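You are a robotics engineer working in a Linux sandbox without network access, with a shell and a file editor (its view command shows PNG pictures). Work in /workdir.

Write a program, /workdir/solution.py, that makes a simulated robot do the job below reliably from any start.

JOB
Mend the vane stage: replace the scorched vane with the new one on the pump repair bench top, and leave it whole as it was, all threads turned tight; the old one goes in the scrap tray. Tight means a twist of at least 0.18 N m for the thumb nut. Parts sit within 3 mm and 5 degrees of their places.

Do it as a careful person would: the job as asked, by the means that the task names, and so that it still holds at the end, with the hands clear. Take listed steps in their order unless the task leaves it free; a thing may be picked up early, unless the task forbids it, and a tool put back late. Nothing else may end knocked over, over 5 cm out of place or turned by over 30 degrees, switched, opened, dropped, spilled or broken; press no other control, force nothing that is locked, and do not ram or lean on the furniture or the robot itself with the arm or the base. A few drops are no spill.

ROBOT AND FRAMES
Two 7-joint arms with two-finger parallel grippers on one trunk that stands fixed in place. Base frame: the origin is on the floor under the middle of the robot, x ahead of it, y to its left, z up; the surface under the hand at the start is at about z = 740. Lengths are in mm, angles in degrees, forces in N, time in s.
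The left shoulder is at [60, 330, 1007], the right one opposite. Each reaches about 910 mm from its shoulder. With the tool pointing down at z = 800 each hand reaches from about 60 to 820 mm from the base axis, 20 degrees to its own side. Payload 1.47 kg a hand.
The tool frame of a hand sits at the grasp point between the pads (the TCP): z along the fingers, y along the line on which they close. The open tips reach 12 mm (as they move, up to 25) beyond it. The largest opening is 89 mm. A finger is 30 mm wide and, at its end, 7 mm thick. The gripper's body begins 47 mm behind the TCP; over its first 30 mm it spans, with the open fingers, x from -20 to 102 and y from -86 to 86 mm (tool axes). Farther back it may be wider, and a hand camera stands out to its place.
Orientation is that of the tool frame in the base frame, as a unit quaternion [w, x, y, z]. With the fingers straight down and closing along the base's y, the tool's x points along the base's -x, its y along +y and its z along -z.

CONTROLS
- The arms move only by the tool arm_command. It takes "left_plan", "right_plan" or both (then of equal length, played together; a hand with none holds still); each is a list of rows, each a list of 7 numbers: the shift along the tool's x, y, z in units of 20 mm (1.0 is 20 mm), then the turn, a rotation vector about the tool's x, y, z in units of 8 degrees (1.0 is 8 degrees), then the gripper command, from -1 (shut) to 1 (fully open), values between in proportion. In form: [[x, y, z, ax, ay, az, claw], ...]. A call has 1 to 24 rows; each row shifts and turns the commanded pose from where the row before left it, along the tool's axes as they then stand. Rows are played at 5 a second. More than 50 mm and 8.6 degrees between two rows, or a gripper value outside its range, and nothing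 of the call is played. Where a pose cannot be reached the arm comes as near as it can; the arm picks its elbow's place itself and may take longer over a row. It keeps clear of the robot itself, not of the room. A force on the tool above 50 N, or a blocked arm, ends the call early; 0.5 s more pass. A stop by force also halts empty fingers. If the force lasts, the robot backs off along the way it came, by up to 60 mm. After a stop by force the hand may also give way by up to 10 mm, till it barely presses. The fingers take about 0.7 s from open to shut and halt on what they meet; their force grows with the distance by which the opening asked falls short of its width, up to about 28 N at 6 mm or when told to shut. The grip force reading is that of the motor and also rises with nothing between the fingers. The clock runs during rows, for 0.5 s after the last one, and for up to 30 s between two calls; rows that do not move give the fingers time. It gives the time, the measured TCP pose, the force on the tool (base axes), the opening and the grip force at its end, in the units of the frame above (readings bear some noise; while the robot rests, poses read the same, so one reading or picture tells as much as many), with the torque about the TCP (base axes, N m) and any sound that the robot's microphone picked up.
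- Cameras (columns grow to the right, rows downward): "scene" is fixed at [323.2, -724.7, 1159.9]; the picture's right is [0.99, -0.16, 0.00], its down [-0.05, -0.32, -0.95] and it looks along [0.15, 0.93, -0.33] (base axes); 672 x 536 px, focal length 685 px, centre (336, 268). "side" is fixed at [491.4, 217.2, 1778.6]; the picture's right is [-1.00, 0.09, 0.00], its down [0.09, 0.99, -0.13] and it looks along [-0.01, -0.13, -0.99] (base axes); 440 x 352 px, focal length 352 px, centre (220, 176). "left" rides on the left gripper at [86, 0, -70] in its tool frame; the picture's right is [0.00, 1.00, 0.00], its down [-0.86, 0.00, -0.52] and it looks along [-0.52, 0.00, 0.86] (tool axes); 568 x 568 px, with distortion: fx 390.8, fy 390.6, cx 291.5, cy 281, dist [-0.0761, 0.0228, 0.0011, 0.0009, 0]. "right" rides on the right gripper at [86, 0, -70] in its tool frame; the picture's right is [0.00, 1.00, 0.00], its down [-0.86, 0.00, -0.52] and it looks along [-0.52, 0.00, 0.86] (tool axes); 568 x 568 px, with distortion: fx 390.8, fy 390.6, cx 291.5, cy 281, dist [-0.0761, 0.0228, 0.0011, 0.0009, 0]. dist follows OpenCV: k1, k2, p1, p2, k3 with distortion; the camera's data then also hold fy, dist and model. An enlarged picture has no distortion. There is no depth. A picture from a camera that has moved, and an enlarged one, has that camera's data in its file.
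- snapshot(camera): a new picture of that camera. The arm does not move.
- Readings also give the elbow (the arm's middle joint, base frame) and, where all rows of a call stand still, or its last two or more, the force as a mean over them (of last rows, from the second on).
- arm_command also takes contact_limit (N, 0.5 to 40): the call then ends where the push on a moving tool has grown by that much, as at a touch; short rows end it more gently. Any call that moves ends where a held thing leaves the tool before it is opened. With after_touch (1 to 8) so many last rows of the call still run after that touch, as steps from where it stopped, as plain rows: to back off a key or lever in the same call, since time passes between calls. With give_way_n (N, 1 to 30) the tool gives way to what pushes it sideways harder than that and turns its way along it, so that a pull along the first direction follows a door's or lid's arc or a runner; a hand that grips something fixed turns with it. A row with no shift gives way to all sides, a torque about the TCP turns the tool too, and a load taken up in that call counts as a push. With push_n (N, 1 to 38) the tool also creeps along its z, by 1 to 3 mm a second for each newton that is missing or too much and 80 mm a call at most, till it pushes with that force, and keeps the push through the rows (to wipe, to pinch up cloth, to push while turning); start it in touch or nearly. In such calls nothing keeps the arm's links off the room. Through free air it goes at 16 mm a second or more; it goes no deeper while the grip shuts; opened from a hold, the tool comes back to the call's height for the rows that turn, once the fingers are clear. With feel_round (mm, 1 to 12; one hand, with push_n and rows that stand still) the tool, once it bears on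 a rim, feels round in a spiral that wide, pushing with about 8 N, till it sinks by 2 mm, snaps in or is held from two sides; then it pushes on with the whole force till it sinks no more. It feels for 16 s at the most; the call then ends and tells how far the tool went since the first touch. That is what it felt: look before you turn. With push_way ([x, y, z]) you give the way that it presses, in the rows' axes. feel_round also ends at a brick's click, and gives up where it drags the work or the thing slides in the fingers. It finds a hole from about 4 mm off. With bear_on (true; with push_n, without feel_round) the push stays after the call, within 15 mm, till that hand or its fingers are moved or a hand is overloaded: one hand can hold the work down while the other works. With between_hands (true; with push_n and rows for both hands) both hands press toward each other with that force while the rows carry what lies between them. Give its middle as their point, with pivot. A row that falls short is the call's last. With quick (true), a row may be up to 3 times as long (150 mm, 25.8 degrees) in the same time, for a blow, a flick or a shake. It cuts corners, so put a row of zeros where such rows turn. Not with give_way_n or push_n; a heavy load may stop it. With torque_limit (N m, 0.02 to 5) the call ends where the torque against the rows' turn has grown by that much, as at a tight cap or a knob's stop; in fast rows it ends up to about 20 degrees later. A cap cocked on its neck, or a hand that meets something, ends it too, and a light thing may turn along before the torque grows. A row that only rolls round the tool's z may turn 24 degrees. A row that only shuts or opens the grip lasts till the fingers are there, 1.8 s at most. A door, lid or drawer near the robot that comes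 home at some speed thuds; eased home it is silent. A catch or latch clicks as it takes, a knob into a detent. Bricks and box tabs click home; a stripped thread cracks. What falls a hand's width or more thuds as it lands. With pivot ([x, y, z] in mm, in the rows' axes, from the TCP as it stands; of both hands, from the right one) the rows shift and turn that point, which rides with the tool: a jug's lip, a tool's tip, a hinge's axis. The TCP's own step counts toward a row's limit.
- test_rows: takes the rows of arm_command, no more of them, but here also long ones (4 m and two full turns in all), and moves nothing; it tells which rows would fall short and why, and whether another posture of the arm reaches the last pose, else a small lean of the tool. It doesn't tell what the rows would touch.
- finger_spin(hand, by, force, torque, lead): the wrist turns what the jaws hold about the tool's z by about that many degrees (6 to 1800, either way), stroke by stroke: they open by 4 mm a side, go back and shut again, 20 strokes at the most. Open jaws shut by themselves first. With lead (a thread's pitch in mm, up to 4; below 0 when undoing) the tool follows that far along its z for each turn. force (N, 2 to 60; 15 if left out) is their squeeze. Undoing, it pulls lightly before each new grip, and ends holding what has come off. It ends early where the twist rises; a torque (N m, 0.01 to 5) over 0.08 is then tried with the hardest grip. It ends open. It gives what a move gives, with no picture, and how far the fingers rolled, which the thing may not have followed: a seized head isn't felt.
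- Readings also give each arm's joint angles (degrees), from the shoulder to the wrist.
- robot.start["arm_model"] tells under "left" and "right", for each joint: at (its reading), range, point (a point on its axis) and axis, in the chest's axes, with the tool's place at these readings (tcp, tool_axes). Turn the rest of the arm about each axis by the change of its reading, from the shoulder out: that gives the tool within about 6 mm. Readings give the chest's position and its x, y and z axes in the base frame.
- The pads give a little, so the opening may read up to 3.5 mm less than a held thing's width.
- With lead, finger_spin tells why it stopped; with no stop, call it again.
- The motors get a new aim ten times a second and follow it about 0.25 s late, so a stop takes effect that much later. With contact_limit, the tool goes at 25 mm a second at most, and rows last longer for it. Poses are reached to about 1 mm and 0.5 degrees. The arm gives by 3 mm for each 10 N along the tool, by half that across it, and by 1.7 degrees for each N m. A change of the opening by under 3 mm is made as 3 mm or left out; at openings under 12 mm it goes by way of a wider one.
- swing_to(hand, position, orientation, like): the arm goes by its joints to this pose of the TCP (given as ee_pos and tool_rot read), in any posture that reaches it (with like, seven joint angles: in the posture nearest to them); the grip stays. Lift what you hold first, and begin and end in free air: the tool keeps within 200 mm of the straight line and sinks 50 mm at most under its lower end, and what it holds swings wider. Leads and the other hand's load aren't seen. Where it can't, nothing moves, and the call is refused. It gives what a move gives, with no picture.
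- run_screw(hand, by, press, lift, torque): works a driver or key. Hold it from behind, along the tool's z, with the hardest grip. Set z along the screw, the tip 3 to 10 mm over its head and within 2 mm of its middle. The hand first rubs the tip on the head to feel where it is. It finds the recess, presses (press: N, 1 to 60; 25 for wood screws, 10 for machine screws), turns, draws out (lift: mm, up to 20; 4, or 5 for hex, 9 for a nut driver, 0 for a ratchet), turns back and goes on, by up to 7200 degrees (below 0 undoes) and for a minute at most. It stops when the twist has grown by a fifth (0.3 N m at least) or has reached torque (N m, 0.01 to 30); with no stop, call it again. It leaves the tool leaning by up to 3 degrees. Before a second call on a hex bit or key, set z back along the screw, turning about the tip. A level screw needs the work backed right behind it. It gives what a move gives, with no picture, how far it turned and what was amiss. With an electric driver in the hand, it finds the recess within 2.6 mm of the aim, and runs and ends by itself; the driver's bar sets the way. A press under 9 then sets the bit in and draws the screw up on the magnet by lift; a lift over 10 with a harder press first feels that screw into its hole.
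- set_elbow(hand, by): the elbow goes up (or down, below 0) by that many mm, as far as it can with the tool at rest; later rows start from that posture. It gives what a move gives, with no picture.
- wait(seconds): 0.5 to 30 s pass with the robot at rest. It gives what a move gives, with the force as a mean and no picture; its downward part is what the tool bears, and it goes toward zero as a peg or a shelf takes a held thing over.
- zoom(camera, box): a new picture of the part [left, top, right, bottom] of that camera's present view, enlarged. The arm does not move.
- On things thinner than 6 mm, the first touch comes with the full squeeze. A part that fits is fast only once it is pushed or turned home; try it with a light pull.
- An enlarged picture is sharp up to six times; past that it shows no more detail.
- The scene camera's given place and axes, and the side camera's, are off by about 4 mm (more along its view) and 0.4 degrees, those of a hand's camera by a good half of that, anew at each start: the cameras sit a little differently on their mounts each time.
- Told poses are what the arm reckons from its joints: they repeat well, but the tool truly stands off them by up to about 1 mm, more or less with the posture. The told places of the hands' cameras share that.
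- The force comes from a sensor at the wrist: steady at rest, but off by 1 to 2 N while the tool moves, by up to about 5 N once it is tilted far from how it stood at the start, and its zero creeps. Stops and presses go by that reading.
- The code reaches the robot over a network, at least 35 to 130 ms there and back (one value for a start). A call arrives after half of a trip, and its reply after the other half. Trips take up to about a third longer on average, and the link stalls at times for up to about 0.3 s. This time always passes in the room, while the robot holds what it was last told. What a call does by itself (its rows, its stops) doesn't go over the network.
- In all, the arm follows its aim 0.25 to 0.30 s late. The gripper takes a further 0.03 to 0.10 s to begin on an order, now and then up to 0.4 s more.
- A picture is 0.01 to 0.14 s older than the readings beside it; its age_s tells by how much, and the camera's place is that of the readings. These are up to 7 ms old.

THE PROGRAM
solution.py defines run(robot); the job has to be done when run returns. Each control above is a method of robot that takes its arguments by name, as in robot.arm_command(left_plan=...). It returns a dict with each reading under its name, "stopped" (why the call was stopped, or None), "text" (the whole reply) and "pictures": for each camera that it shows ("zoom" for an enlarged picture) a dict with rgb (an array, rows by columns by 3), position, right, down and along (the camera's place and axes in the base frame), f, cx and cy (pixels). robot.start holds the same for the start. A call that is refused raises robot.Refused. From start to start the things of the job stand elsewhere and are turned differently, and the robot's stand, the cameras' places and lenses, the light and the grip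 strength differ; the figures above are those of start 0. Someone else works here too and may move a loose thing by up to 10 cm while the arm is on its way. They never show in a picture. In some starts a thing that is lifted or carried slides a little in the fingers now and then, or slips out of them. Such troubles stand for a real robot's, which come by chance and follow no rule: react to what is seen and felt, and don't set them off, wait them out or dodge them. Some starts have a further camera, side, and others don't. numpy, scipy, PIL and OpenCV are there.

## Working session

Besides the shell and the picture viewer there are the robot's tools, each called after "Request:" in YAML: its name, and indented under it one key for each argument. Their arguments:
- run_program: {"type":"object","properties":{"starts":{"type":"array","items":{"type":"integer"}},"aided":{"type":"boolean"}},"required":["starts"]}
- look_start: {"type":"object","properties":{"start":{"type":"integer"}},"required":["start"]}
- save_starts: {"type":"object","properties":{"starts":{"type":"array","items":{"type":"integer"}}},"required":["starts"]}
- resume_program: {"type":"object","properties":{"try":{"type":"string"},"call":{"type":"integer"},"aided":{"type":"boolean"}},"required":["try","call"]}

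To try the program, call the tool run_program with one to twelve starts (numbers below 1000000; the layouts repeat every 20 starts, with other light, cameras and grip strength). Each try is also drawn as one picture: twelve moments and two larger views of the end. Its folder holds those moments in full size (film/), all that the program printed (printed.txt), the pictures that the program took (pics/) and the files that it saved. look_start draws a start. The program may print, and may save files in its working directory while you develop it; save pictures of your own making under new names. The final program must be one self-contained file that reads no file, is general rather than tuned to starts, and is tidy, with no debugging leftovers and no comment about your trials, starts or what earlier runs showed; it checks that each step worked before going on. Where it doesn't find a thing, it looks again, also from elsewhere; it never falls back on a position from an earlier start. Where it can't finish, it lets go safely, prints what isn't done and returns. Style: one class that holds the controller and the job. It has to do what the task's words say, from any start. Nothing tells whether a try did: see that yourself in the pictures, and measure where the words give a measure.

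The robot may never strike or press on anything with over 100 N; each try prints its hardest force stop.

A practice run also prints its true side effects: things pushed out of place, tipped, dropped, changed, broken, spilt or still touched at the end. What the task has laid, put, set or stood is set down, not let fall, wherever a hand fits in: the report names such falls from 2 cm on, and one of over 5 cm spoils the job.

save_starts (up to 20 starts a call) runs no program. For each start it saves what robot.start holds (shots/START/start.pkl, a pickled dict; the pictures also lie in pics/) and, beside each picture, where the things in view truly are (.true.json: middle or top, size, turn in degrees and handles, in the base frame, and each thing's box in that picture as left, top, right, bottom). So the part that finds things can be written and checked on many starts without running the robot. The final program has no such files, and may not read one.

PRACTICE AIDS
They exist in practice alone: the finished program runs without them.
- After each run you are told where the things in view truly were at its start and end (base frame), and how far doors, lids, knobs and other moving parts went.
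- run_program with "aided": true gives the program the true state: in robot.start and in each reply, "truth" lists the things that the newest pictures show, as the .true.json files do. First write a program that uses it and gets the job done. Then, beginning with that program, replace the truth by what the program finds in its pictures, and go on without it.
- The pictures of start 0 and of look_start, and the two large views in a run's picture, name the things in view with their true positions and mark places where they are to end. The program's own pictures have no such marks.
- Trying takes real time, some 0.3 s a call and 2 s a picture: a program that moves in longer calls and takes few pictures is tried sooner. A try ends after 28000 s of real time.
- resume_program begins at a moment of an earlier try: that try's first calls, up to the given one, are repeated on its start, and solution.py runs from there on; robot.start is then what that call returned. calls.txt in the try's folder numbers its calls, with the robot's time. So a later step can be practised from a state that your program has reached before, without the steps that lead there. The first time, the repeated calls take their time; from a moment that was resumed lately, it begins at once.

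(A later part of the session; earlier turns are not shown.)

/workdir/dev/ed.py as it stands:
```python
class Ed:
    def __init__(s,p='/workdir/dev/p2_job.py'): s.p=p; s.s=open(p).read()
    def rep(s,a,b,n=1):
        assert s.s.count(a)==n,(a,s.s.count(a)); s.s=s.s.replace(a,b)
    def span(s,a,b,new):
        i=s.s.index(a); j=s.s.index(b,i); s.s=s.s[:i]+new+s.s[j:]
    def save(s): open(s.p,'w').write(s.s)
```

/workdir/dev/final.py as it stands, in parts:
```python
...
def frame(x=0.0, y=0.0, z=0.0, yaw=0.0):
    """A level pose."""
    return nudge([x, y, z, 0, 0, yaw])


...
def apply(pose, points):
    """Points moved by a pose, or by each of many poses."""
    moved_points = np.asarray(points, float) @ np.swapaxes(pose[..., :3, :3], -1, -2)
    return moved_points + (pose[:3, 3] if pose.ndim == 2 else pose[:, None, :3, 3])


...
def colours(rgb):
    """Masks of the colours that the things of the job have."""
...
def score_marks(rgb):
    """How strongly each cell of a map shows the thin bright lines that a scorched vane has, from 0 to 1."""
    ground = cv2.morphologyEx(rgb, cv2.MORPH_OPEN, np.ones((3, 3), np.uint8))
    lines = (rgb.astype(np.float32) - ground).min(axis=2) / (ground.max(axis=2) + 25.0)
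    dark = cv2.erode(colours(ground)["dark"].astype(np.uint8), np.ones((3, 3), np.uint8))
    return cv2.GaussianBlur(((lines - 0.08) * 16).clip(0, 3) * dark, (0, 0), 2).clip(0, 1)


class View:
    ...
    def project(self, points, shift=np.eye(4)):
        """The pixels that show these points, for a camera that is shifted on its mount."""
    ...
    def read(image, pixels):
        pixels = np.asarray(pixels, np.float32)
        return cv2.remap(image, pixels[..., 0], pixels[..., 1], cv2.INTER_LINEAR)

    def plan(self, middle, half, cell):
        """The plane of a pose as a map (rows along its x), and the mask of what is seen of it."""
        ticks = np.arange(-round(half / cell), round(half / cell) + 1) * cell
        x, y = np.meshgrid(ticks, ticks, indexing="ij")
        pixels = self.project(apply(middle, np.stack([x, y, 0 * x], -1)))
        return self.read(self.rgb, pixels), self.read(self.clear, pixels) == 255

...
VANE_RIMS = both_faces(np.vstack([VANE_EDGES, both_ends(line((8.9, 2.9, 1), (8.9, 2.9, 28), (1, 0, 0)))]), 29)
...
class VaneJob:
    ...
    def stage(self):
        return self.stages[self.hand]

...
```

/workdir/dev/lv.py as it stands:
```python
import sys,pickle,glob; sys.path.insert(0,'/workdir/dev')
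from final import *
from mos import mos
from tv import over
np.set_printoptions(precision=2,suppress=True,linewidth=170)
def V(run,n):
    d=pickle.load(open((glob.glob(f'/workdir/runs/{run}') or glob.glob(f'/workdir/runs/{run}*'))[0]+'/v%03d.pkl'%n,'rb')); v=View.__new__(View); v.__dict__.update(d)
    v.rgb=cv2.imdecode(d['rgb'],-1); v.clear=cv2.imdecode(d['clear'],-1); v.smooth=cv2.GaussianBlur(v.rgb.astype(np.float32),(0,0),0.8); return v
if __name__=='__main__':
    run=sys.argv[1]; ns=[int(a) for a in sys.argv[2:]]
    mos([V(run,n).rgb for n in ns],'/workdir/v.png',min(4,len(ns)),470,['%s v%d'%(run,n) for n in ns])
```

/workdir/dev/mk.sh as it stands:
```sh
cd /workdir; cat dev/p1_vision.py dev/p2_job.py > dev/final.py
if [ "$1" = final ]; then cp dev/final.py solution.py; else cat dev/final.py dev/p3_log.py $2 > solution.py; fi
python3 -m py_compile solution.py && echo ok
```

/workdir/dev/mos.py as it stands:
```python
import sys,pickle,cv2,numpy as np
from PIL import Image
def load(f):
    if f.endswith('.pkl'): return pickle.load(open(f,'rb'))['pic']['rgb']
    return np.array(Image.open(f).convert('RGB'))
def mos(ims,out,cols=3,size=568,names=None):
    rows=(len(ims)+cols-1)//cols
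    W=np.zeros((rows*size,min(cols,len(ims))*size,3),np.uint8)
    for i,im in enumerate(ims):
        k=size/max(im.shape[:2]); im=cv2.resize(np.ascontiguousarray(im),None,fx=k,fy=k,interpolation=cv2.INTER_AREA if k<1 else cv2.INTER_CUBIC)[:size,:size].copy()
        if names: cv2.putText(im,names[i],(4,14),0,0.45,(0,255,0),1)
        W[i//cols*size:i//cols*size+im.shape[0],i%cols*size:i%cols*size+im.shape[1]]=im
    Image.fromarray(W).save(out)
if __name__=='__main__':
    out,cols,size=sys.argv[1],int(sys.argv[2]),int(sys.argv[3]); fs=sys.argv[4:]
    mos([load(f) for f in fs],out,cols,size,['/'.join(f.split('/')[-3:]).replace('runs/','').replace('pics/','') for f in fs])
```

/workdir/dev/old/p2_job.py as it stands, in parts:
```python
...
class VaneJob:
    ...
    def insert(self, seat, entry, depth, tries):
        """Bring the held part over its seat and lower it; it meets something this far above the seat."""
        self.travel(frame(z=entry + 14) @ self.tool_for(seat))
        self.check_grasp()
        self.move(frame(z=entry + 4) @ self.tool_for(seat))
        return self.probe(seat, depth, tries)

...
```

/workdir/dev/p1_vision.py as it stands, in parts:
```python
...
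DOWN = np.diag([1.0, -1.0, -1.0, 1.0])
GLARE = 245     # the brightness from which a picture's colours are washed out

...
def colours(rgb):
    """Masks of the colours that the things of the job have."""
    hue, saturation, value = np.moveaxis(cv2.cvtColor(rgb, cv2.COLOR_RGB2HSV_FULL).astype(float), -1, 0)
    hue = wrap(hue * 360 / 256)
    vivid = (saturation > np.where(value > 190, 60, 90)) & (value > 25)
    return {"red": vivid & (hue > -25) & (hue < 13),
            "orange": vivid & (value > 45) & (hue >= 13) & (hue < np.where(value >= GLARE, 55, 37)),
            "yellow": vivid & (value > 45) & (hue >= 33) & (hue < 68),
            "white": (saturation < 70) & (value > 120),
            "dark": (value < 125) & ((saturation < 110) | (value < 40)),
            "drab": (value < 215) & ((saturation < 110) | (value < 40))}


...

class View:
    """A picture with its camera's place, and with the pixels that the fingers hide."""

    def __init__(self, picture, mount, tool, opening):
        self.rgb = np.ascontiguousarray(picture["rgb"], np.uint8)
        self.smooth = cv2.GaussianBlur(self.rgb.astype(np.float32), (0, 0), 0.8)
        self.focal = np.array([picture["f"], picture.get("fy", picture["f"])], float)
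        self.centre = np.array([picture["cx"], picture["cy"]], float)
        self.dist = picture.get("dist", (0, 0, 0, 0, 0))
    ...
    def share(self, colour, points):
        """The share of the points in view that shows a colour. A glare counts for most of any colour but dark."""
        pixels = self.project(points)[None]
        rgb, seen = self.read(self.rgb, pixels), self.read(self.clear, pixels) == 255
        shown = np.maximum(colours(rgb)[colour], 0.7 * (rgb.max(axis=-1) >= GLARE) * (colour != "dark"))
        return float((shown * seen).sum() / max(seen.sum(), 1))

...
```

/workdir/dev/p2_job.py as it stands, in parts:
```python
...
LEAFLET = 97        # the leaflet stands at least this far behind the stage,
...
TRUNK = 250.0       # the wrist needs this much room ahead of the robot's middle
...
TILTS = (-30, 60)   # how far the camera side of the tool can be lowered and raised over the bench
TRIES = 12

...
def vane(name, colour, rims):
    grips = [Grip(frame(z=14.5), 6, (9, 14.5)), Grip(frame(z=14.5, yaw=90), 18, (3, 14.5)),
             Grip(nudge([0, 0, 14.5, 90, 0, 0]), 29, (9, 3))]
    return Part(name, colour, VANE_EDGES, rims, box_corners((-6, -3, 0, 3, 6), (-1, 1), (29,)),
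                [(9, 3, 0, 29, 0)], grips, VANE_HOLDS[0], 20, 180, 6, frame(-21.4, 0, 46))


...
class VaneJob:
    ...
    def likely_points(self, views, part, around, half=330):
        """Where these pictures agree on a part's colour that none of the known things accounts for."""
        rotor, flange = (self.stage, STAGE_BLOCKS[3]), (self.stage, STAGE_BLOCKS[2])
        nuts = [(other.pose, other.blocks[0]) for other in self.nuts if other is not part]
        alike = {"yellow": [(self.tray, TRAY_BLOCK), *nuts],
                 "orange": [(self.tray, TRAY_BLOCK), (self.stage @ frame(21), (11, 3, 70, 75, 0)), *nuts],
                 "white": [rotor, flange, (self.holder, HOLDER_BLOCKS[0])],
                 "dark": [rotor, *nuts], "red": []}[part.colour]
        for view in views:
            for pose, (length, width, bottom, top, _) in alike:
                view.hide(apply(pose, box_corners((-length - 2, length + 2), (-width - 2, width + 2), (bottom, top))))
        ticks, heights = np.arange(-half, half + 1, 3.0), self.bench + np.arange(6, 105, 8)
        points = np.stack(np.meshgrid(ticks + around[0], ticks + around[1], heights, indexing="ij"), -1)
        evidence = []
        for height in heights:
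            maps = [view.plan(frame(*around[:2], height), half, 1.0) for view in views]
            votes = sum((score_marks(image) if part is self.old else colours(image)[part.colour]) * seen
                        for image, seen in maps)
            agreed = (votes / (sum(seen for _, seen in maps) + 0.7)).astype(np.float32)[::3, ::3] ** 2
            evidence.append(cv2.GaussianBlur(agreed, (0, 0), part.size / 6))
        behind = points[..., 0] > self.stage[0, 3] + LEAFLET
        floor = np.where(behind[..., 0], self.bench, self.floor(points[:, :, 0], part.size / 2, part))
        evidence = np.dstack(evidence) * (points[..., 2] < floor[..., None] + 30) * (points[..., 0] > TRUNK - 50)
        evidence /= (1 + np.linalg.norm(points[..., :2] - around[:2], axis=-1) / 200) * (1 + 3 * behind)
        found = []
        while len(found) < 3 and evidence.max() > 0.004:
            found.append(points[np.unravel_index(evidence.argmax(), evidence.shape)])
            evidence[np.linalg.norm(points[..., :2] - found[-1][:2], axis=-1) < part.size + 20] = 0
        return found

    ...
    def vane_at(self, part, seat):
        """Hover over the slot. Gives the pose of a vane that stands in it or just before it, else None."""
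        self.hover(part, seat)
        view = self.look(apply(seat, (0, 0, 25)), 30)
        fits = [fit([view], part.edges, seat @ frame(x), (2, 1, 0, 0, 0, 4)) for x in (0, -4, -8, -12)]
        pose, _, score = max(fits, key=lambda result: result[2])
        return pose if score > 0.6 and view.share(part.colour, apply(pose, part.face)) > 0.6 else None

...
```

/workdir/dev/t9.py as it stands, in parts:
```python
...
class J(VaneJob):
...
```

View /workdir/v.png

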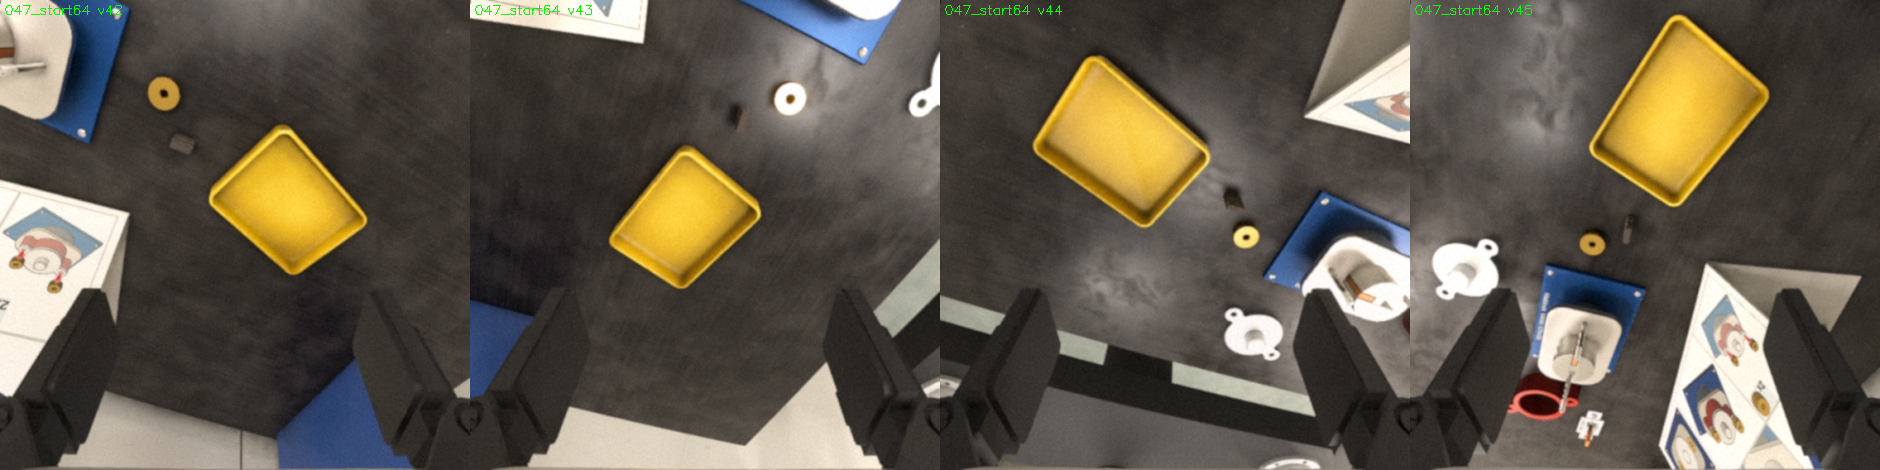

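```bash
cd /workdir && python3 dev/lv.py 047_start60 72 82 92 102 && python3 - <<'EOF'
import sys; sys.path.insert(0,'/workdir/dev')
from lv import *
for n in (72,82,92,102):
    v=V('047_start60',n); p=v.poses[5]; px=v.project(apply(p,vane('','',VANE_RIMS).face))[None]; rgb=v.read(v.rgb,px); print(n,rgb.mean(1),cv2.cvtColor(rgb,cv2.COLOR_RGB2HSV_FULL).mean(1)*(360/256,1,1))
EOF
cat dev/t6.py; grep -h -o -E "(vane_at|part_in|seen_at|nut_rise) (v[0-9]+ )?[a-z ]+.* q[0-9.]+ s[-0-9.]+" runs/04[3-7]*/log.txt | sed -E 's/ v[0-9]+//; s/^([a-z_]+) ([a-z]+ [a-z]+).* (q[0-9.]+) (s[-0-9.]+)/\1 \2 \3 \4/' > /tmp/qs.txt; python3 - <<'EOF'
import collections
D=collections.defaultdict(list)
for l in open('/tmp/qs.txt'):
    a=l.split()
    if len(a)==5: D[' '.join(a[:3])].append((float(a[3][1:]),float(a[4][1:])))
for k,v in sorted(D.items()):
    qs=sorted(q for q,s in v); print(k,len(v),'q:',[q for q in qs if .4<q<.8],'| low s with q>.6:',sorted((s,q) for q,s in v if q>.6 and s<.6))
EOF
```

```text
72 [[237.  226.2 179.8]] [[ 48.66  61.6  237.  ]]
82 [[234.9 224.2 177.6]] [[ 49.08  62.3  234.9 ]]
92 [[242.8 232.3 184.5]] [[ 49.22  61.4  242.8 ]]
102 [[250.  224.9 164.9]] [[ 42.47  86.8  250.  ]]
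import sys,time,copy; sys.path.insert(0,'/workdir/dev')
from lv import *
import glob
from multiprocessing import Pool
def one(view, stage, half=20):
    return max((fit([view], CLOSED_EDGES, guess, (4,4,4,0,0,4), reaches=(5,3,2,1.2)) for guess in search(view, CLOSED_EDGES, stage, half, range(-6,7,3), count=3)), key=lambda r: r[2])
def job(a):
    run,first,seed=a
    try: views=[V(run,n) for n in range(first,first+6)]
    except Exception: return None
    tr=[t for t in views[0].truth if t['name']=='end cover'][0]['centre']
    rng=np.random.default_rng(seed+hash(run)%1000)
    extra=nudge(rng.normal(0,1,6)*(1.3,1.3,3,.15,.15,.15))
    for v in views: v.pose=v.pose@extra
    st0=frame(tr[0]+rng.normal(0,4),tr[1]+rng.normal(0,4),740+rng.normal(0,4),90+rng.normal(0,1))
    t=time.time()
    p,_,s1=one(views[0],st0)
    dz=p[2,3]-740
    st=at_height(p,740)
    out=[]
    poses=[v.pose for v in views]
    for spread,reaches in (((3,3,0,0,0,0),(8,5,3,2)),((3,3,0,0,0,0),(10,8,5,3,2)),((3,3,0,0,0,1),(8,8,5,5,3,2))):
        for v,p in zip(views,poses): v.pose=p
        a=fit(views,CLOSED_EDGES,st,spread,(2.5,2.5,4,0,0,0),reaches=reaches)
        for v in views: v.pose=v.pose@a[1]
        r=fit(views,CLOSED_EDGES,a[0],(3,3,0,0,0,4),(2.5,2.5,3,.4,.4,.4),reaches=(2,1.2,.7,.5)); out.append(r[2])
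    return (s1,dz,*out,time.time()-t)
if __name__=='__main__':
    runs=[r.split('/')[-1] for r in sorted(glob.glob('/workdir/runs/039_*')+glob.glob('/workdir/runs/040_*'))]
    jobs=[(r,f,s) for r in runs for f in (1,7) for s in (0,1,2,3)]
    R=[r for r in Pool(2).map(job,jobs) if r]
    R=np.array(R); print(len(R)); print('min s1',np.sort(R[:,0])[:5],'dz',R[:,1].std(),abs(R[:,1]).max())
    for k in (2,3,4): print(k,np.sort(R[:,k])[:12])
    print(R[:,5].mean())
nut_rise thumb nut 189 q: [0.43] | low s with q>.6: []
part_in end cover 112 q: [0.52, 0.53, 0.73, 0.75, 0.75, 0.75, 0.76, 0.76, 0.77, 0.77, 0.78, 0.78, 0.78, 0.79, 0.79] | low s with q>.6: []
part_in new vane 136 q: [0.52, 0.55, 0.57, 0.57, 0.57, 0.6, 0.6, 0.62, 0.62, 0.62, 0.64, 0.64, 0.67, 0.69, 0.71, 0.71, 0.71, 0.71, 0.76, 0.79, 0.79] | low s with q>.6: [(0.0, 0.62), (0.0, 0.64), (0.0, 0.64), (0.0, 0.71), (0.0, 0.83), (0.0, 0.86), (0.0, 0.93), (0.0, 1.0), (0.0, 1.0), (0.07, 0.71), (0.07, 1.0), (0.5, 0.88)]
part_in stator ring 138 q: [0.64, 0.66] | low s with q>.6: []
part_in thumb nut 162 q: [] | low s with q>.6: [(0.37, 1.0)]
seen_at end cover 34 q: [0.42, 0.46, 0.71, 0.73, 0.73, 0.75, 0.76, 0.76, 0.76, 0.76, 0.77, 0.77, 0.78, 0.78] | low s with q>.6: []
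seen_at stator ring 49 q: [] | low s with q>.6: []
vane_at new vane 149 q: [0.43, 0.45, 0.48, 0.5] | low s with q>.6: []
vane_at scorched vane 57 q: [0.45, 0.45, 0.5, 0.55, 0.57, 0.6] | low s with q>.6: []
```

View /workdir/v.png

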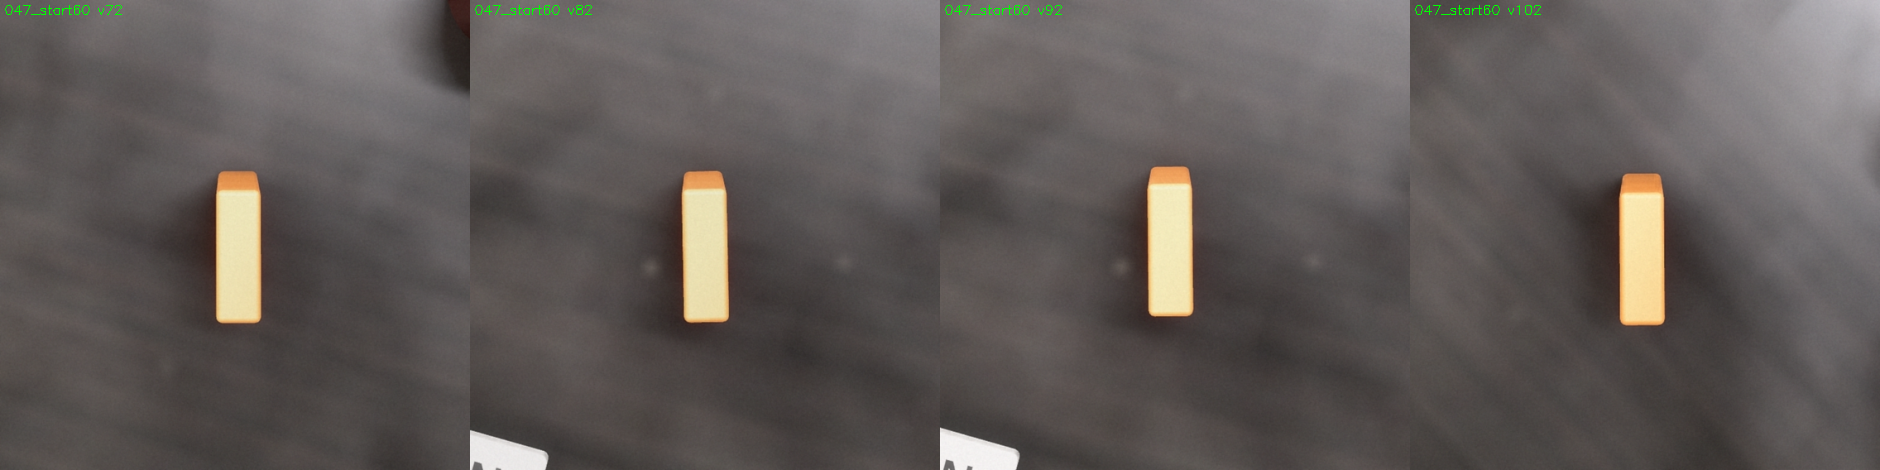

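```bash
cd /workdir && grep -h -E "vane_at scorched" runs/04[2-7]*/log.txt | sed -E 's/.*= (None|<).* (q[0-9.]+) (s[-0-9.]+)/\1 \2 \3/' | sort | awk '{printf "%s%s,%s ", $1,$2,$3} END{print ""}'; grep -E "vane_at scorched.*q0.(5[5-9]|6)" runs/04[2-7]*/log.txt | cut -c1-170; grep -E "part_in.*new vane.*q0.[6-9].* s0.0" runs/04[2-7]*/log.txt | cut -c1-150
cat > dev/t10.py <<'EOF'
import sys,re,glob,time; sys.path.insert(0,'/workdir/dev')
from t9 import *
def cases(name):
    out=[]
    for r in sorted(glob.glob('/workdir/runs/0*')):
        try: L=open(r+'/log.txt').read()
        except Exception: continue
        if r.split('/')[-1][:3] < '034': continue
        for a,pt in re.findall(r'likely_points \(v(\d+),v\d+,v\d+,v\d+\) '+name+r' \[(.*?)\] = ',L): out.append((r.split('/')[-1],int(a),np.array(pt.split(),float)))
    return out
def job(c):
    r,a,pt=c
    try: vs=[V(r,n) for n in range(a,a+4)]; j=J(vs[0])
    except Exception as e: return None
    tr=[t['centre'] for v in vs for t in (v.truth or []) if t['name']=='scorched vane']
    j.old.pose=None; j.astray=j.old
    f=j.likely_points(vs,j.old,pt)
    if not tr: return (r,a,'notruth',len(f))
    d=[round(np.linalg.norm(p-tr[0])) for p in f]; k=[i for i,x in enumerate(d) if x<20]
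    return (r,a,k[0] if k else 'MISS',len(f),round(np.linalg.norm((pt-tr[0])[:2])),tr[0])
if __name__=='__main__':
    from multiprocessing import Pool
    R=[o for o in Pool(2).map(job,cases('scorched vane')) if o]
    import collections; print(collections.Counter(o[2] for o in R),'points',sum(o[3] for o in R))
    for o in R:
        if o[2] not in (0,'notruth'): print(o)
EOF
time python3 dev/t10.py
```

```text
<q0.81,s1.00 <q0.81,s1.00 <q0.83,s1.00 <q0.83,s1.00 <q0.83,s1.00 <q0.83,s1.00 <q0.86,s1.00 <q0.86,s1.00 <q0.86,s1.00 <q0.88,s1.00 <q0.88,s1.00 <q0.88,s1.00 <q0.88,s1.00 <q0.88,s1.00 <q0.88,s1.00 <q0.90,s1.00 <q0.90,s1.00 <q0.90,s1.00 <q0.90,s1.00 <q0.90,s1.00 <q0.90,s1.00 <q0.90,s1.00 <q0.93,s1.00 <q0.93,s1.00 <q0.93,s1.00 <q0.93,s1.00 <q0.93,s1.00 <q0.95,s1.00 <q0.95,s1.00 <q0.95,s1.00 <q0.95,s1.00 <q0.95,s1.00 <q0.95,s1.00 <q0.95,s1.00 <q0.98,s1.00 <q0.98,s1.00 <q1.00,s1.00 <q1.00,s1.00 Noneq0.17,s-1.00 Noneq0.19,s-1.00 Noneq0.24,s-1.00 Noneq0.29,s-1.00 Noneq0.29,s-1.00 Noneq0.29,s-1.00 Noneq0.31,s-1.00 Noneq0.31,s-1.00 Noneq0.31,s-1.00 Noneq0.33,s-1.00 Noneq0.33,s-1.00 Noneq0.38,s-1.00 Noneq0.38,s-1.00 Noneq0.38,s-1.00 Noneq0.40,s-1.00 Noneq0.45,s-1.00 Noneq0.45,s-1.00 Noneq0.50,s-1.00 Noneq0.55,s-1.00 Noneq0.57,s-1.00 Noneq0.60,s-1.00 
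runs/043_start59/log.txt: 471.0  vane_at scorched vane <445.5 27.8 785.2 y90.2> = None q0.55 s-1.00
runs/047_start67/log.txt: 419.5  vane_at scorched vane <595.0 28.3 786.2 y90.2> = None q0.57 s-1.00
runs/047_start67/log.txt: 528.7  vane_at scorched vane <595.0 28.3 786.2 y90.2> = None q0.60 s-1.00
runs/043_start46/log.txt:  67.3 part_in v13 new vane <556.3 -298.7 744.1 y0.0> 150 = None q0.71 s0.07
runs/043_start58/log.txt: 488.2  part_in v44 new vane <507.1 -301.2 744.3 y89.9> 18 = <507.0 -301.4 744.3 y90.4> q0.71 s0.00
runs/046_start47/log.txt:  66.1 part_in v13 new vane <657.6 -199.8 744.3 y0.0> 150 = None q0.83 s0.00
runs/046_start47/log.txt:  72.7 part_in v14 new vane <657.6 -199.8 744.3 y0.0> 150 = None q0.93 s0.00
runs/047_start60/log.txt:  65.0 part_in v13 new vane <505.0 -200.0 743.9 y0.0> 150 = None q0.86 s0.00
runs/047_start66/log.txt:  67.6 part_in v13 new vane <557.3 -298.8 744.2 y0.0> 150 = <556.4 -299.5 744.2 y89.5> q0.62 s0.00
runs/047_start69/log.txt:  67.0 part_in v13 new vane <605.6 -348.4 743.4 y0.0> 150 = <620.8 -325.0 743.4 y89.9> q0.64 s0.00
runs/047_start71/log.txt:  68.8 part_in v13 new vane <556.7 -299.6 743.6 y0.0> 150 = None q0.64 s0.00
Counter({0: 24, 'MISS': 11, 2: 2, 'notruth': 2, 1: 1}) points 78
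('040_start29', 60, 'MISS', 1, 452, [561.0, 118.0, 743.0])
('042_start54', 38, 2, 3, 20, [434.0, 195.0, 754.0])
('042_start54', 54, 'MISS', 3, 375, [434.0, 195.0, 754.0])
('042_start54', 70, 2, 3, 116, [434.0, 195.0, 754.0])
('043_start59', 38, 'MISS', 2, 37, [447.0, 23.0, 800.0])
('046_start45', 29, 'MISS', 0, 207, [383.0, -200.0, 749.0])
('046_start55', 47, 'MISS', 1, 181, [594.0, -61.0, 743.0])
('047_start64', 42, 'MISS', 0, 60, [563.0, 64.0, 754.0])
('047_start64', 46, 'MISS', 1, 401, [563.0, 64.0, 754.0])
('047_start64', 54, 'MISS', 2, 130, [563.0, 64.0, 754.0])
('047_start64', 66, 'MISS', 1, 201, [563.0, 64.0, 754.0])
('047_start64', 78, 'MISS', 0, 282, [563.0, 64.0, 754.0])
('047_start67', 39, 1, 3, 62, [613.0, 28.0, 795.0])
('047_start70', 39, 'MISS', 1, 65, [495.0, 160.0, 749.0])
real	1m24.656s
user	2m30.524s
sys	0m15.026s
```

```bash
cd /workdir && cat > /tmp/a.py <<'EOF'
import sys; sys.path.insert(0,'/workdir/dev')
from t10 import *
def odd(rgb):
    ground=cv2.medianBlur(rgb,41); sm=cv2.GaussianBlur(rgb.astype(np.float32),(0,0),1)
    dev=np.abs(sm-ground).max(axis=2)/(ground.max(axis=2)+25.0)
    drab=cv2.erode((colours(ground)['drab']&colours(rgb)['dark']).astype(np.uint8),np.ones((5,5),np.uint8))
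    return ((dev-0.06)*8).clip(0,1)*drab
ims=[];lab=[]
for r,a,c in (('047_start64',42,[563,64,754]),('047_start70',39,[495,160,749]),('046_start45',29,[383,-200,749]),('046_start55',47,[594,-61,743])):
    for n in range(a,a+4):
        v=V(r,n); im,seen=v.plan(frame(*c),90,1.0); o=(odd(im)*seen*255).astype(np.uint8); s=(score_marks(im)*seen*255).astype(np.uint8)
        ims.append(np.hstack([np.clip(im*1.6,0,255).astype(np.uint8),np.dstack([o,s,0*s])])); 
cv2.imwrite('/workdir/v.png',np.vstack([np.hstack(ims[i:i+4]) for i in range(0,16,4)])[...,::-1])
EOF
python3 /tmp/a.py
```

```text
(no output)
```

View /workdir/v.png

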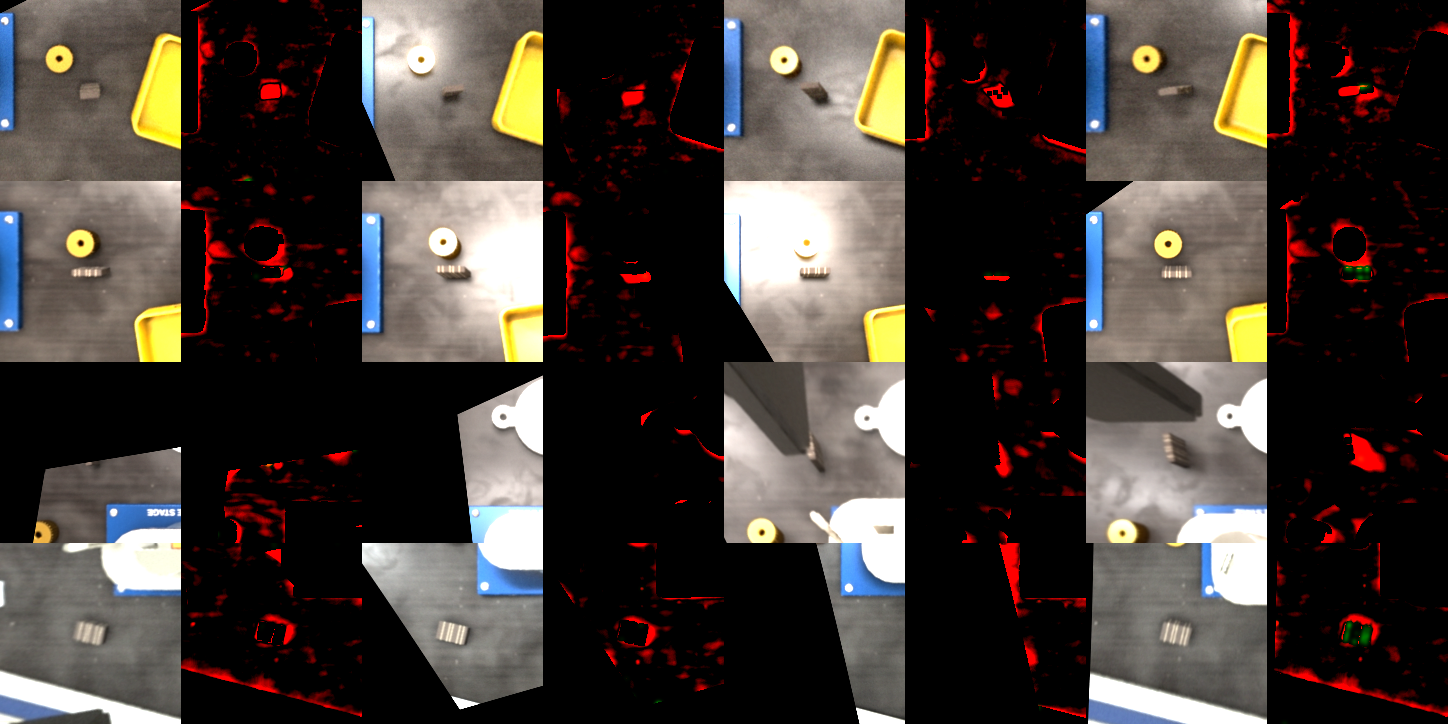

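```bash
cd /workdir && cat > /tmp/a.py <<'EOF'
import sys; sys.path.insert(0,'/workdir/dev')
from t10 import *
import final
def marks(rgb):
    grey=rgb.mean(axis=2).astype(np.uint8)
    ground=cv2.medianBlur(grey,41).astype(np.float32)
    odd=(cv2.GaussianBlur(grey.astype(np.float32),(0,0),0.7)-ground)/(ground+25)
    sharp=np.hypot(*np.gradient(odd))
    drab=cv2.erode(colours(rgb)['drab'].astype(np.uint8),np.ones((K,K),np.uint8))
    return cv2.GaussianBlur(((sharp-T)*G).clip(0,2)*drab,(0,0),2.5).clip(0,1)
K,T,G=9,0.025,40
if len(sys.argv)>1:
    K,T,G=int(sys.argv[1]),float(sys.argv[2]),float(sys.argv[3]); final.score_marks=marks
    from multiprocessing import Pool
    R=[o for o in Pool(2).map(job,cases('scorched vane')) if o]
    import collections; print(collections.Counter(o[2] for o in R),'points',sum(o[3] for o in R))
    for o in R:
        if o[2] not in (0,'notruth'): print(o)
    sys.exit()
ims=[];lab=[]
for r,a,c in (('047_start64',42,[563,64,754]),('047_start70',39,[495,160,749]),('046_start45',29,[383,-200,749]),('046_start55',47,[594,-61,743]),('042_start54',38,[434,195,754])):
    for n in range(a,a+4):
        v=V(r,n); im,seen=v.plan(frame(*c),90,1.0); o=(marks(im)*seen*255).astype(np.uint8); s=(score_marks(im)*seen*255).astype(np.uint8)
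        ims.append(np.hstack([np.clip(im*1.3,0,255).astype(np.uint8),np.dstack([o,s,0*s])])); 
cv2.imwrite('/workdir/v.png',np.vstack([np.hstack(ims[i:i+4]) for i in range(0,20,4)])[...,::-1])
EOF
python3 /tmp/a.py; python3 /tmp/a.py 9 0.025 40
```

```text
Counter({0: 22, 'MISS': 14, 1: 2, 'notruth': 2}) points 120
('040_start29', 60, 'MISS', 3, 452, [561.0, 118.0, 743.0])
('040_start29', 84, 'MISS', 3, 246, [561.0, 118.0, 743.0])
('040_start37', 40, 'MISS', 3, 102, [592.0, 147.0, 743.0])
('040_start37', 53, 'MISS', 3, 178, [592.0, 147.0, 743.0])
('042_start54', 54, 'MISS', 3, 375, [434.0, 195.0, 754.0])
('043_start59', 38, 'MISS', 3, 37, [447.0, 23.0, 800.0])
('043_start59', 47, 'MISS', 3, 19, [457.0, 20.0, 789.0])
('046_start45', 29, 'MISS', 3, 207, [383.0, -200.0, 749.0])
('046_start45', 37, 1, 3, 120, [383.0, -200.0, 749.0])
('046_start56', 37, 'MISS', 3, 193, [731.0, -79.0, 743.0])
('047_start64', 46, 'MISS', 3, 401, [563.0, 64.0, 754.0])
('047_start64', 78, 'MISS', 3, 282, [563.0, 64.0, 754.0])
('047_start66', 43, 1, 3, 45, [513.0, -85.0, 789.0])
('047_start67', 39, 'MISS', 3, 62, [613.0, 28.0, 795.0])
('047_start67', 56, 'MISS', 3, 216, [790.0, 44.0, 748.0])
('047_start71', 31, 'MISS', 3, 31, [501.0, -32.0, 824.0])
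```

View /workdir/v.png

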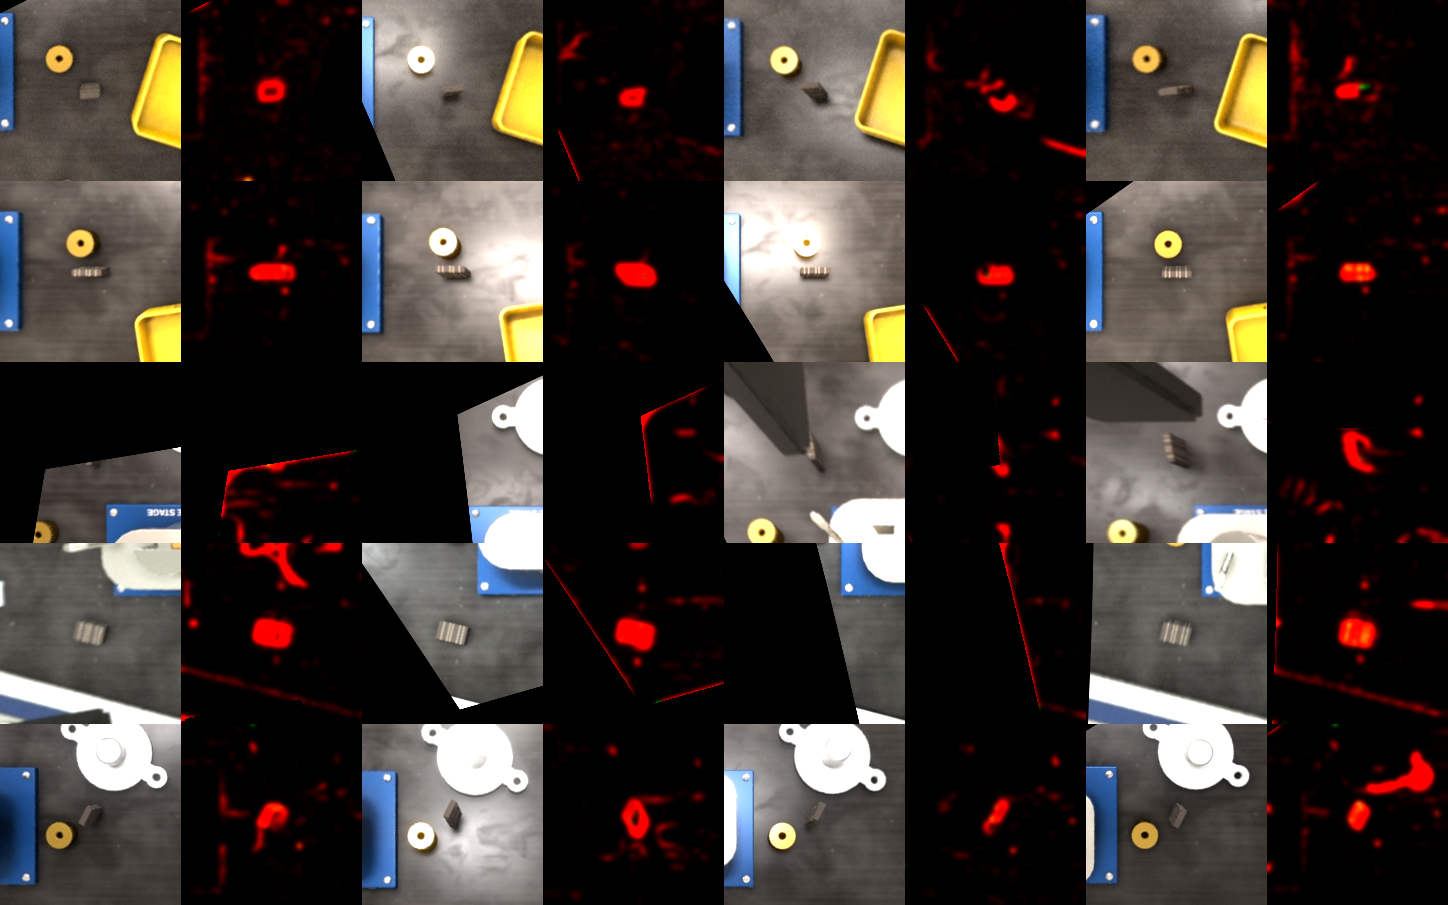

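```bash
cd /workdir && cat > /tmp/b.py <<'EOF'
import sys; sys.path.insert(0,'/workdir/dev')
from t10 import *
import final
old=final.score_marks
def marks(rgb):
    grey=rgb.mean(axis=2).astype(np.uint8)
    ground=cv2.medianBlur(grey,41).astype(np.float32)
    odd=(cv2.GaussianBlur(grey.astype(np.float32),(0,0),0.7)-ground)/(ground+25)
    sharp=np.hypot(*np.gradient(odd))
    drab=cv2.erode(colours(rgb)['drab'].astype(np.uint8),np.ones((9,9),np.uint8))
    return cv2.GaussianBlur(((sharp-0.025)*40).clip(0,2)*drab,(0,0),2.5).clip(0,1)
final.score_marks=marks
def job2(c):
    r,a,pt=c
    vs=[V(r,n) for n in range(a,a+4)]; j=J(vs[0]); j.old.pose=None; j.astray=j.old
    tr=[t['centre'] for v in vs for t in (v.truth or []) if t['name']=='scorched vane']
    return r,a,[(p-j.stage[:3,3]).round().astype(int).tolist() for p in j.likely_points(vs,j.old,pt)],(tr[0]-j.stage[:3,3]).round()
W={('040_start29',84),('040_start37',40),('040_start37',53),('043_start59',38),('043_start59',47),('046_start45',29),('046_start56',37),('047_start67',39),('047_start67',56),('047_start71',31),('047_start64',42),('047_start70',39)}
from multiprocessing import Pool
for o in Pool(2).map(job2,[c for c in cases('scorched vane') if c[:2] in W]): print(*o)
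EOF
python3 /tmp/b.py
```

```text
040_start29 84 [[-13, -28, 102], [11, 200, 14], [-238, 80, 22]] [ 15. 217.   3.]
040_start37 40 [[3, -45, 86], [-15, -69, 62], [-57, -117, 6]] [146.  48.   2.]
040_start37 53 [[5, 18, 102], [-85, -120, 6], [2, -51, 54]] [146.  48.   2.]
043_start59 38 [[16, -25, 94], [-242, 122, 6], [-86, -118, 6]] [  2. -26.  61.]
043_start59 47 [[-86, -121, 6], [19, -28, 94], [31, 2, 62]] [ 12. -29.  50.]
046_start45 29 [[6, -16, 102], [-126, 155, 6], [-87, 101, 6]] [-113. -100.    9.]
046_start56 37 [[-244, 290, 6], [-229, 11, 22], [-112, -109, 6]] [134. -79.   2.]
047_start64 42 [[24, 158, 6], [-246, 215, 6], [-48, 50, 70]] [ 17. 164.  14.]
047_start67 39 [[-84, -122, 6], [9, 34, 102], [30, -14, 70]] [ 18. -22.  55.]
047_start67 56 [[9, 33, 94], [-84, -123, 6], [-243, 255, 6]] [195.  -6.   8.]
047_start70 39 [[3, 156, 6], [-3, -27, 86], [-225, 123, 22]] [ -1. 160.   9.]
047_start71 31 [[7, 33, 102], [1, -15, 102], [-245, -87, 6]] [ 5. 17. 84.]
```

```bash
cd /workdir && cat > /tmp/ed4.py <<'EOF'
import sys; sys.path.insert(0,'/workdir/dev')
from ed import Ed
e=Ed('/workdir/dev/p1_vision.py')
e.rep('''GLARE = 245 ''','''GLARE = 228 ''')
e.rep('''    vivid = (saturation > np.where(value > 190, 60, 90)) & (value > 25)
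''','''    vivid = (saturation > np.where(value > 190, 50, 90)) & (value > 25)
    washed = (value >= GLARE) | (value > 200) & (saturation < 100)
''')
e.rep('''np.where(value >= GLARE, 55, 37)''','''np.where(washed, 55, 37)''')
e.rep('''class View:''','''def sharp_marks(rgb):
    """How strongly each cell of a map shows the sharp edges of a small drab thing on a drab ground, from 0 to 1."""
    grey = cv2.cvtColor(rgb, cv2.COLOR_RGB2GRAY)
    ground = cv2.medianBlur(grey, 41).astype(np.float32)
    slope = np.hypot(*np.gradient(cv2.GaussianBlur(grey - ground, (0, 0), 0.7))) / (ground + 25)
    drab = cv2.erode(colours(rgb)["drab"].astype(np.uint8), np.ones((9, 9), np.uint8))
    return cv2.GaussianBlur(((slope - 0.025) * 40).clip(0, 2) * drab, (0, 0), 2.5).clip(0, 1)


class View:''')
e.save()
e=Ed()
e.span('''        evidence = []
        for height in heights:''','''        evidence /= (1 +''','''        behind = points[..., :1, 0] > self.stage[0, 3] + LEAFLET
        floor = np.where(behind, self.bench, self.floor(points[:, :, :1], max(part.size / 2, 8), part))
        bare = floor[..., 0] == self.bench

        def signs(image):
            if part is self.old:
                return np.maximum(score_marks(image)[::3, ::3], 0.6 * bare * sharp_marks(image)[::3, ::3])
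            return colours(image)[part.colour][::3, ::3]

        evidence = []
        for height in heights:
            maps = [view.plan(frame(*around[:2], height), half, 1.0) for view in views]
            votes = sum(signs(image) * seen[::3, ::3] for image, seen in maps)
            agreed = (votes / (sum(seen[::3, ::3] for _, seen in maps) + 0.7)).astype(np.float32) ** 2
            evidence.append(cv2.GaussianBlur(agreed, (0, 0), part.size / 6))
        evidence = np.dstack(evidence) * (points[..., 2] < floor + 30) * (points[..., 0] > TRUNK - 50)
''')
e.rep('''score > 0.6 and view.share(part.colour, apply(pose, part.face)) > 0.6''','''score > 0.7 and view.share(part.colour, apply(pose, part.face)) > 0.6''')
e.rep('TRIES = 12','TRIES = 25')
e.save()
EOF
python3 /tmp/ed4.py; sh dev/mk.sh; sed -i 's/    return (r,a,k\[0\] if k else .MISS.,len(f),round(np.linalg.norm((pt-tr\[0\])\[:2\])),tr\[0\])/    return (r,a,k[0] if k else "MISS",len(f),round(np.linalg.norm((pt-tr[0])[:2])),(tr[0]-j.stage[:3,3]).round().tolist(),[(p-j.stage[:3,3]).round().astype(int).tolist() for p in f])/' dev/t10.py; time python3 dev/t10.py
```

```text
ok
Counter({0: 27, 'MISS': 10, 'notruth': 2, 1: 1}) points 120
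('040_start29', 60, 'MISS', 3, 452, [15.0, 217.0, 3.0], [[-247, -62, 6], [-235, 64, 22], [-235, 28, 22]])
('040_start37', 53, 'MISS', 3, 178, [146.0, 48.0, 2.0], [[-82, -114, 22], [-61, -141, 22], [-232, 60, 14]])
('042_start54', 54, 'MISS', 3, 375, [-12.0, 145.0, 14.0], [[80, -4, 14], [86, -37, 14], [-244, -160, 6]])
('043_start59', 38, 'MISS', 3, 37, [2.0, -26.0, 61.0], [[-236, 116, 14], [-83, -115, 14], [-230, 266, 14]])
('046_start45', 37, 1, 3, 120, [-112.0, -101.0, 9.0], [[-250, -56, 6], [-118, -110, 22], [-250, 55, 6]])
('046_start55', 47, 'MISS', 3, 181, [98.0, -112.0, 3.0], [[-241, -77, 14], [83, -104, 22], [-247, -47, 6]])
('046_start56', 37, 'MISS', 3, 193, [134.0, -79.0, 2.0], [[-244, 290, 6], [-226, 14, 22], [-298, 98, 22]])
('047_start64', 46, 'MISS', 3, 401, [17.0, 163.0, 14.0], [[-248, -65, 14], [-236, 67, 22], [-293, 67, 22]])
('047_start64', 78, 'MISS', 3, 282, [17.0, 164.0, 14.0], [[-313, 423, 22], [-241, 270, 22], [-151, 684, 14]])
('047_start67', 39, 'MISS', 3, 62, [18.0, -22.0, 55.0], [[-243, 250, 6], [-246, -32, 6], [-303, 55, 22]])
('047_start71', 31, 'MISS', 3, 31, [5.0, 17.0, 84.0], [[-245, 123, 6], [-245, -66, 6], [-245, -96, 6]])
real	1m47.012s
user	3m16.234s
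sys	0m15.146s
```

```bash
cd /workdir && cat > /tmp/ed5.py <<'EOF'
import sys; sys.path.insert(0,'/workdir/dev')
from ed import Ed
e=Ed()
e.rep('''        bare = floor[..., 0] == self.bench
''','''        bare = (self.floor(points[:, :, 0], 12, part) == self.bench) & (points[..., 0, 0] > self.stage[0, 3] - FRONT)
''')
e.rep('''LEAFLET = 97 ''','''FRONT = 210         # the bench reaches farther than this in front of the stage
LEAFLET = 97 ''')
e.save()
EOF
python3 /tmp/ed5.py; sh dev/mk.sh; time python3 dev/t10.py
```

```text
ok
Counter({0: 28, 'MISS': 7, 1: 2, 'notruth': 2, 2: 1}) points 120
('040_start29', 60, 'MISS', 3, 452, [15.0, 217.0, 3.0], [[-16, 109, 14], [77, -2, 6], [77, 28, 6]])
('040_start37', 53, 1, 3, 178, [146.0, 48.0, 2.0], [[-79, -114, 22], [152, 42, 6], [-58, -141, 22]])
('042_start54', 54, 'MISS', 3, 375, [-12.0, 145.0, 14.0], [[80, -4, 14], [80, -43, 22], [-64, 110, 22]])
('043_start59', 38, 'MISS', 3, 37, [2.0, -26.0, 61.0], [[-80, -109, 22], [-59, -133, 22], [49, -103, 6]])
('046_start55', 47, 'MISS', 3, 181, [98.0, -112.0, 3.0], [[80, -101, 22], [-202, 142, 22], [-79, -110, 22]])
('046_start56', 37, 1, 3, 193, [134.0, -79.0, 2.0], [[-187, 155, 22], [128, -82, 6], [-76, -49, 14]])
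('046_start56', 46, 'MISS', 3, 5, [137.0, -79.0, 4.0], [[77, 128, 22], [-64, 116, 6], [-91, -1, 22]])
('047_start64', 46, 'MISS', 3, 401, [17.0, 163.0, 14.0], [[1, 109, 22], [76, -2, 6], [-38, 109, 14]])
('047_start64', 78, 2, 3, 282, [17.0, 164.0, 14.0], [[-151, 684, 14], [-52, 675, 22], [23, 153, 22]])
('047_start67', 39, 'MISS', 3, 62, [18.0, -22.0, 55.0], [[-6, -23, 102], [-78, -110, 22], [-201, 124, 22]])
real	1m51.304s
user	3m20.803s
sys	0m16.065s
```

```bash
cd /workdir && sed -i 's/0.6 \* bare \* sharp_marks/0.3 * bare * sharp_marks/' dev/p2_job.py; sh dev/mk.sh; time python3 dev/t10.py
```

```text
ok
Counter({0: 31, 'MISS': 5, 'notruth': 2, 2: 1, 1: 1}) points 119
('040_start29', 60, 'MISS', 3, 452, [15.0, 217.0, 3.0], [[-16, 109, 14], [77, -2, 6], [-250, -242, 6]])
('042_start54', 54, 'MISS', 3, 375, [-12.0, 145.0, 14.0], [[-4, -52, 62], [80, -4, 14], [80, -43, 22]])
('043_start59', 38, 'MISS', 3, 37, [2.0, -26.0, 61.0], [[1, -31, 94], [-80, -109, 22], [4, -88, 22]])
('046_start55', 47, 'MISS', 2, 181, [98.0, -112.0, 3.0], [[80, -98, 22], [-202, 142, 22]])
('047_start64', 46, 'MISS', 3, 401, [17.0, 163.0, 14.0], [[1, 109, 22], [76, -2, 6], [-251, -245, 14]])
('047_start64', 78, 2, 3, 282, [17.0, 164.0, 14.0], [[-151, 684, 14], [-52, 675, 22], [23, 153, 22]])
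('047_start67', 39, 1, 3, 62, [18.0, -22.0, 55.0], [[-6, -23, 102], [27, -23, 62], [321, 106, 22]])
real	1m39.906s
user	3m3.226s
sys	0m14.171s
```

```bash
cd /workdir && awk '($1>650 && $1<675) || ($1>893 && $1<912) || ($1>436 && $1<448)' runs/047_start62/log.txt | cut -c1-200 | grep -v "likely\|> seek"
```

```text
 436.4  part_in v43 new vane <504.7 -199.4 743.5 y89.9> 18 = <504.8 -199.4 743.5 y90.1> q1.00 s1.00
 442.8  feel_to <504.8 -207.9 794.8 y90.1 t-0.0,31.2> = -0.72  at <505.6 -207.1 794.1 y89.6 t0.1,31.2> F [-0.5, 0.0, 0.2] w 20.0
 445.8  close_on new vane <504.8 -199.4 743.5 y90.1> grip6 = True  at <504.9 -208.1 794.7 y89.7 t-0.0,31.2> F [-0.6, -0.2, 0.2] w 5.9
 445.8    # stopped in row 2 (right hand): the held thing left  F [-0.3, -0.1, 0.2] w 0.0 [504.8, -221.3, 813.7] J [7.0, 14.0, -5.4, 130.3, 50.3, 47.1, -126.9]
 447.2   ! feel_to Lost 
 447.2  ! lift Lost 
 652.1    pose_in (v69,v70,v71,v72) new vane [ 434.31 -163.19  745.6 ] = <419.2 -149.8 742.2 y-131.9 t42.7,-38.3> q0.97 s-1.00
 652.1   > pick_up right new vane
 652.1    best_hold new vane = (grip18,<436.6 -165.4 769.7 y-41.8 t-21.3,19.2>) 
 664.9    feel_to <453.3 -180.5 808.7 y-41.8 t-21.3,19.2> = -0.18  at <452.9 -180.2 808.5 y-41.8 t-21.4,18.8> F [-0.6, -0.1, 0.6] w 27.5
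 668.3    feel_to <435.9 -164.8 768.0 y-41.8 t-21.3,19.2> = 1.13  at <436.4 -164.9 769.0 y-41.8 t-21.2,18.9> F [-0.4, -1.6, 2.9] w 27.5
 673.8     feel_to <451.2 -178.1 804.4 y-41.8 t-21.2,18.9> = -0.36  at <451.5 -178.4 804.6 y-41.7 t-21.3,18.9> F [-0.6, -0.1, 0.4] w 27.9
 673.8    close_on new vane <419.2 -149.8 742.2 y-131.9 t42.7,-38.3> grip18 = False  at <451.5 -178.4 804.6 y-41.7 t-21.3,18.9> F [-0.6, -0.1, 0.4] w 27.9
 673.8   pick_up = False 
 894.4    pose_in (v98,v99,v100,v101) new vane [412.16 -71.78 745.6 ] = <403.5 -77.8 748.3 y43.9 t47.0,32.7> q0.98 s-1.00
 894.4   > pick_up right new vane
 894.4    best_hold new vane = (grip6,<417.4 -68.1 782.6 y34.9 t-23.5,-16.3>) 
 904.6    feel_to <435.9 -55.3 821.6 y34.9 t-23.5,-16.3> = -1.28  at <436.0 -56.1 820.3 y34.9 t-23.5,-16.6> F [-0.7, -0.2, 1.0] w 16.5
 909.9    feel_to <416.6 -68.7 780.9 y34.9 t-23.5,-16.3> = 31.83  at <430.0 -59.7 808.3 y34.9 t-23.3,-16.3> F [-1.4, -1.7, 2.5] w 16.5
 911.2    feel_to <435.9 -55.3 821.6 y34.9 t-23.5,-16.3> = 0.62  at <434.9 -55.3 821.3 y35.0 t-23.9,-16.6> F [-0.7, -0.6, 0.8] w 16.5
 911.2   pick_up = False 
```

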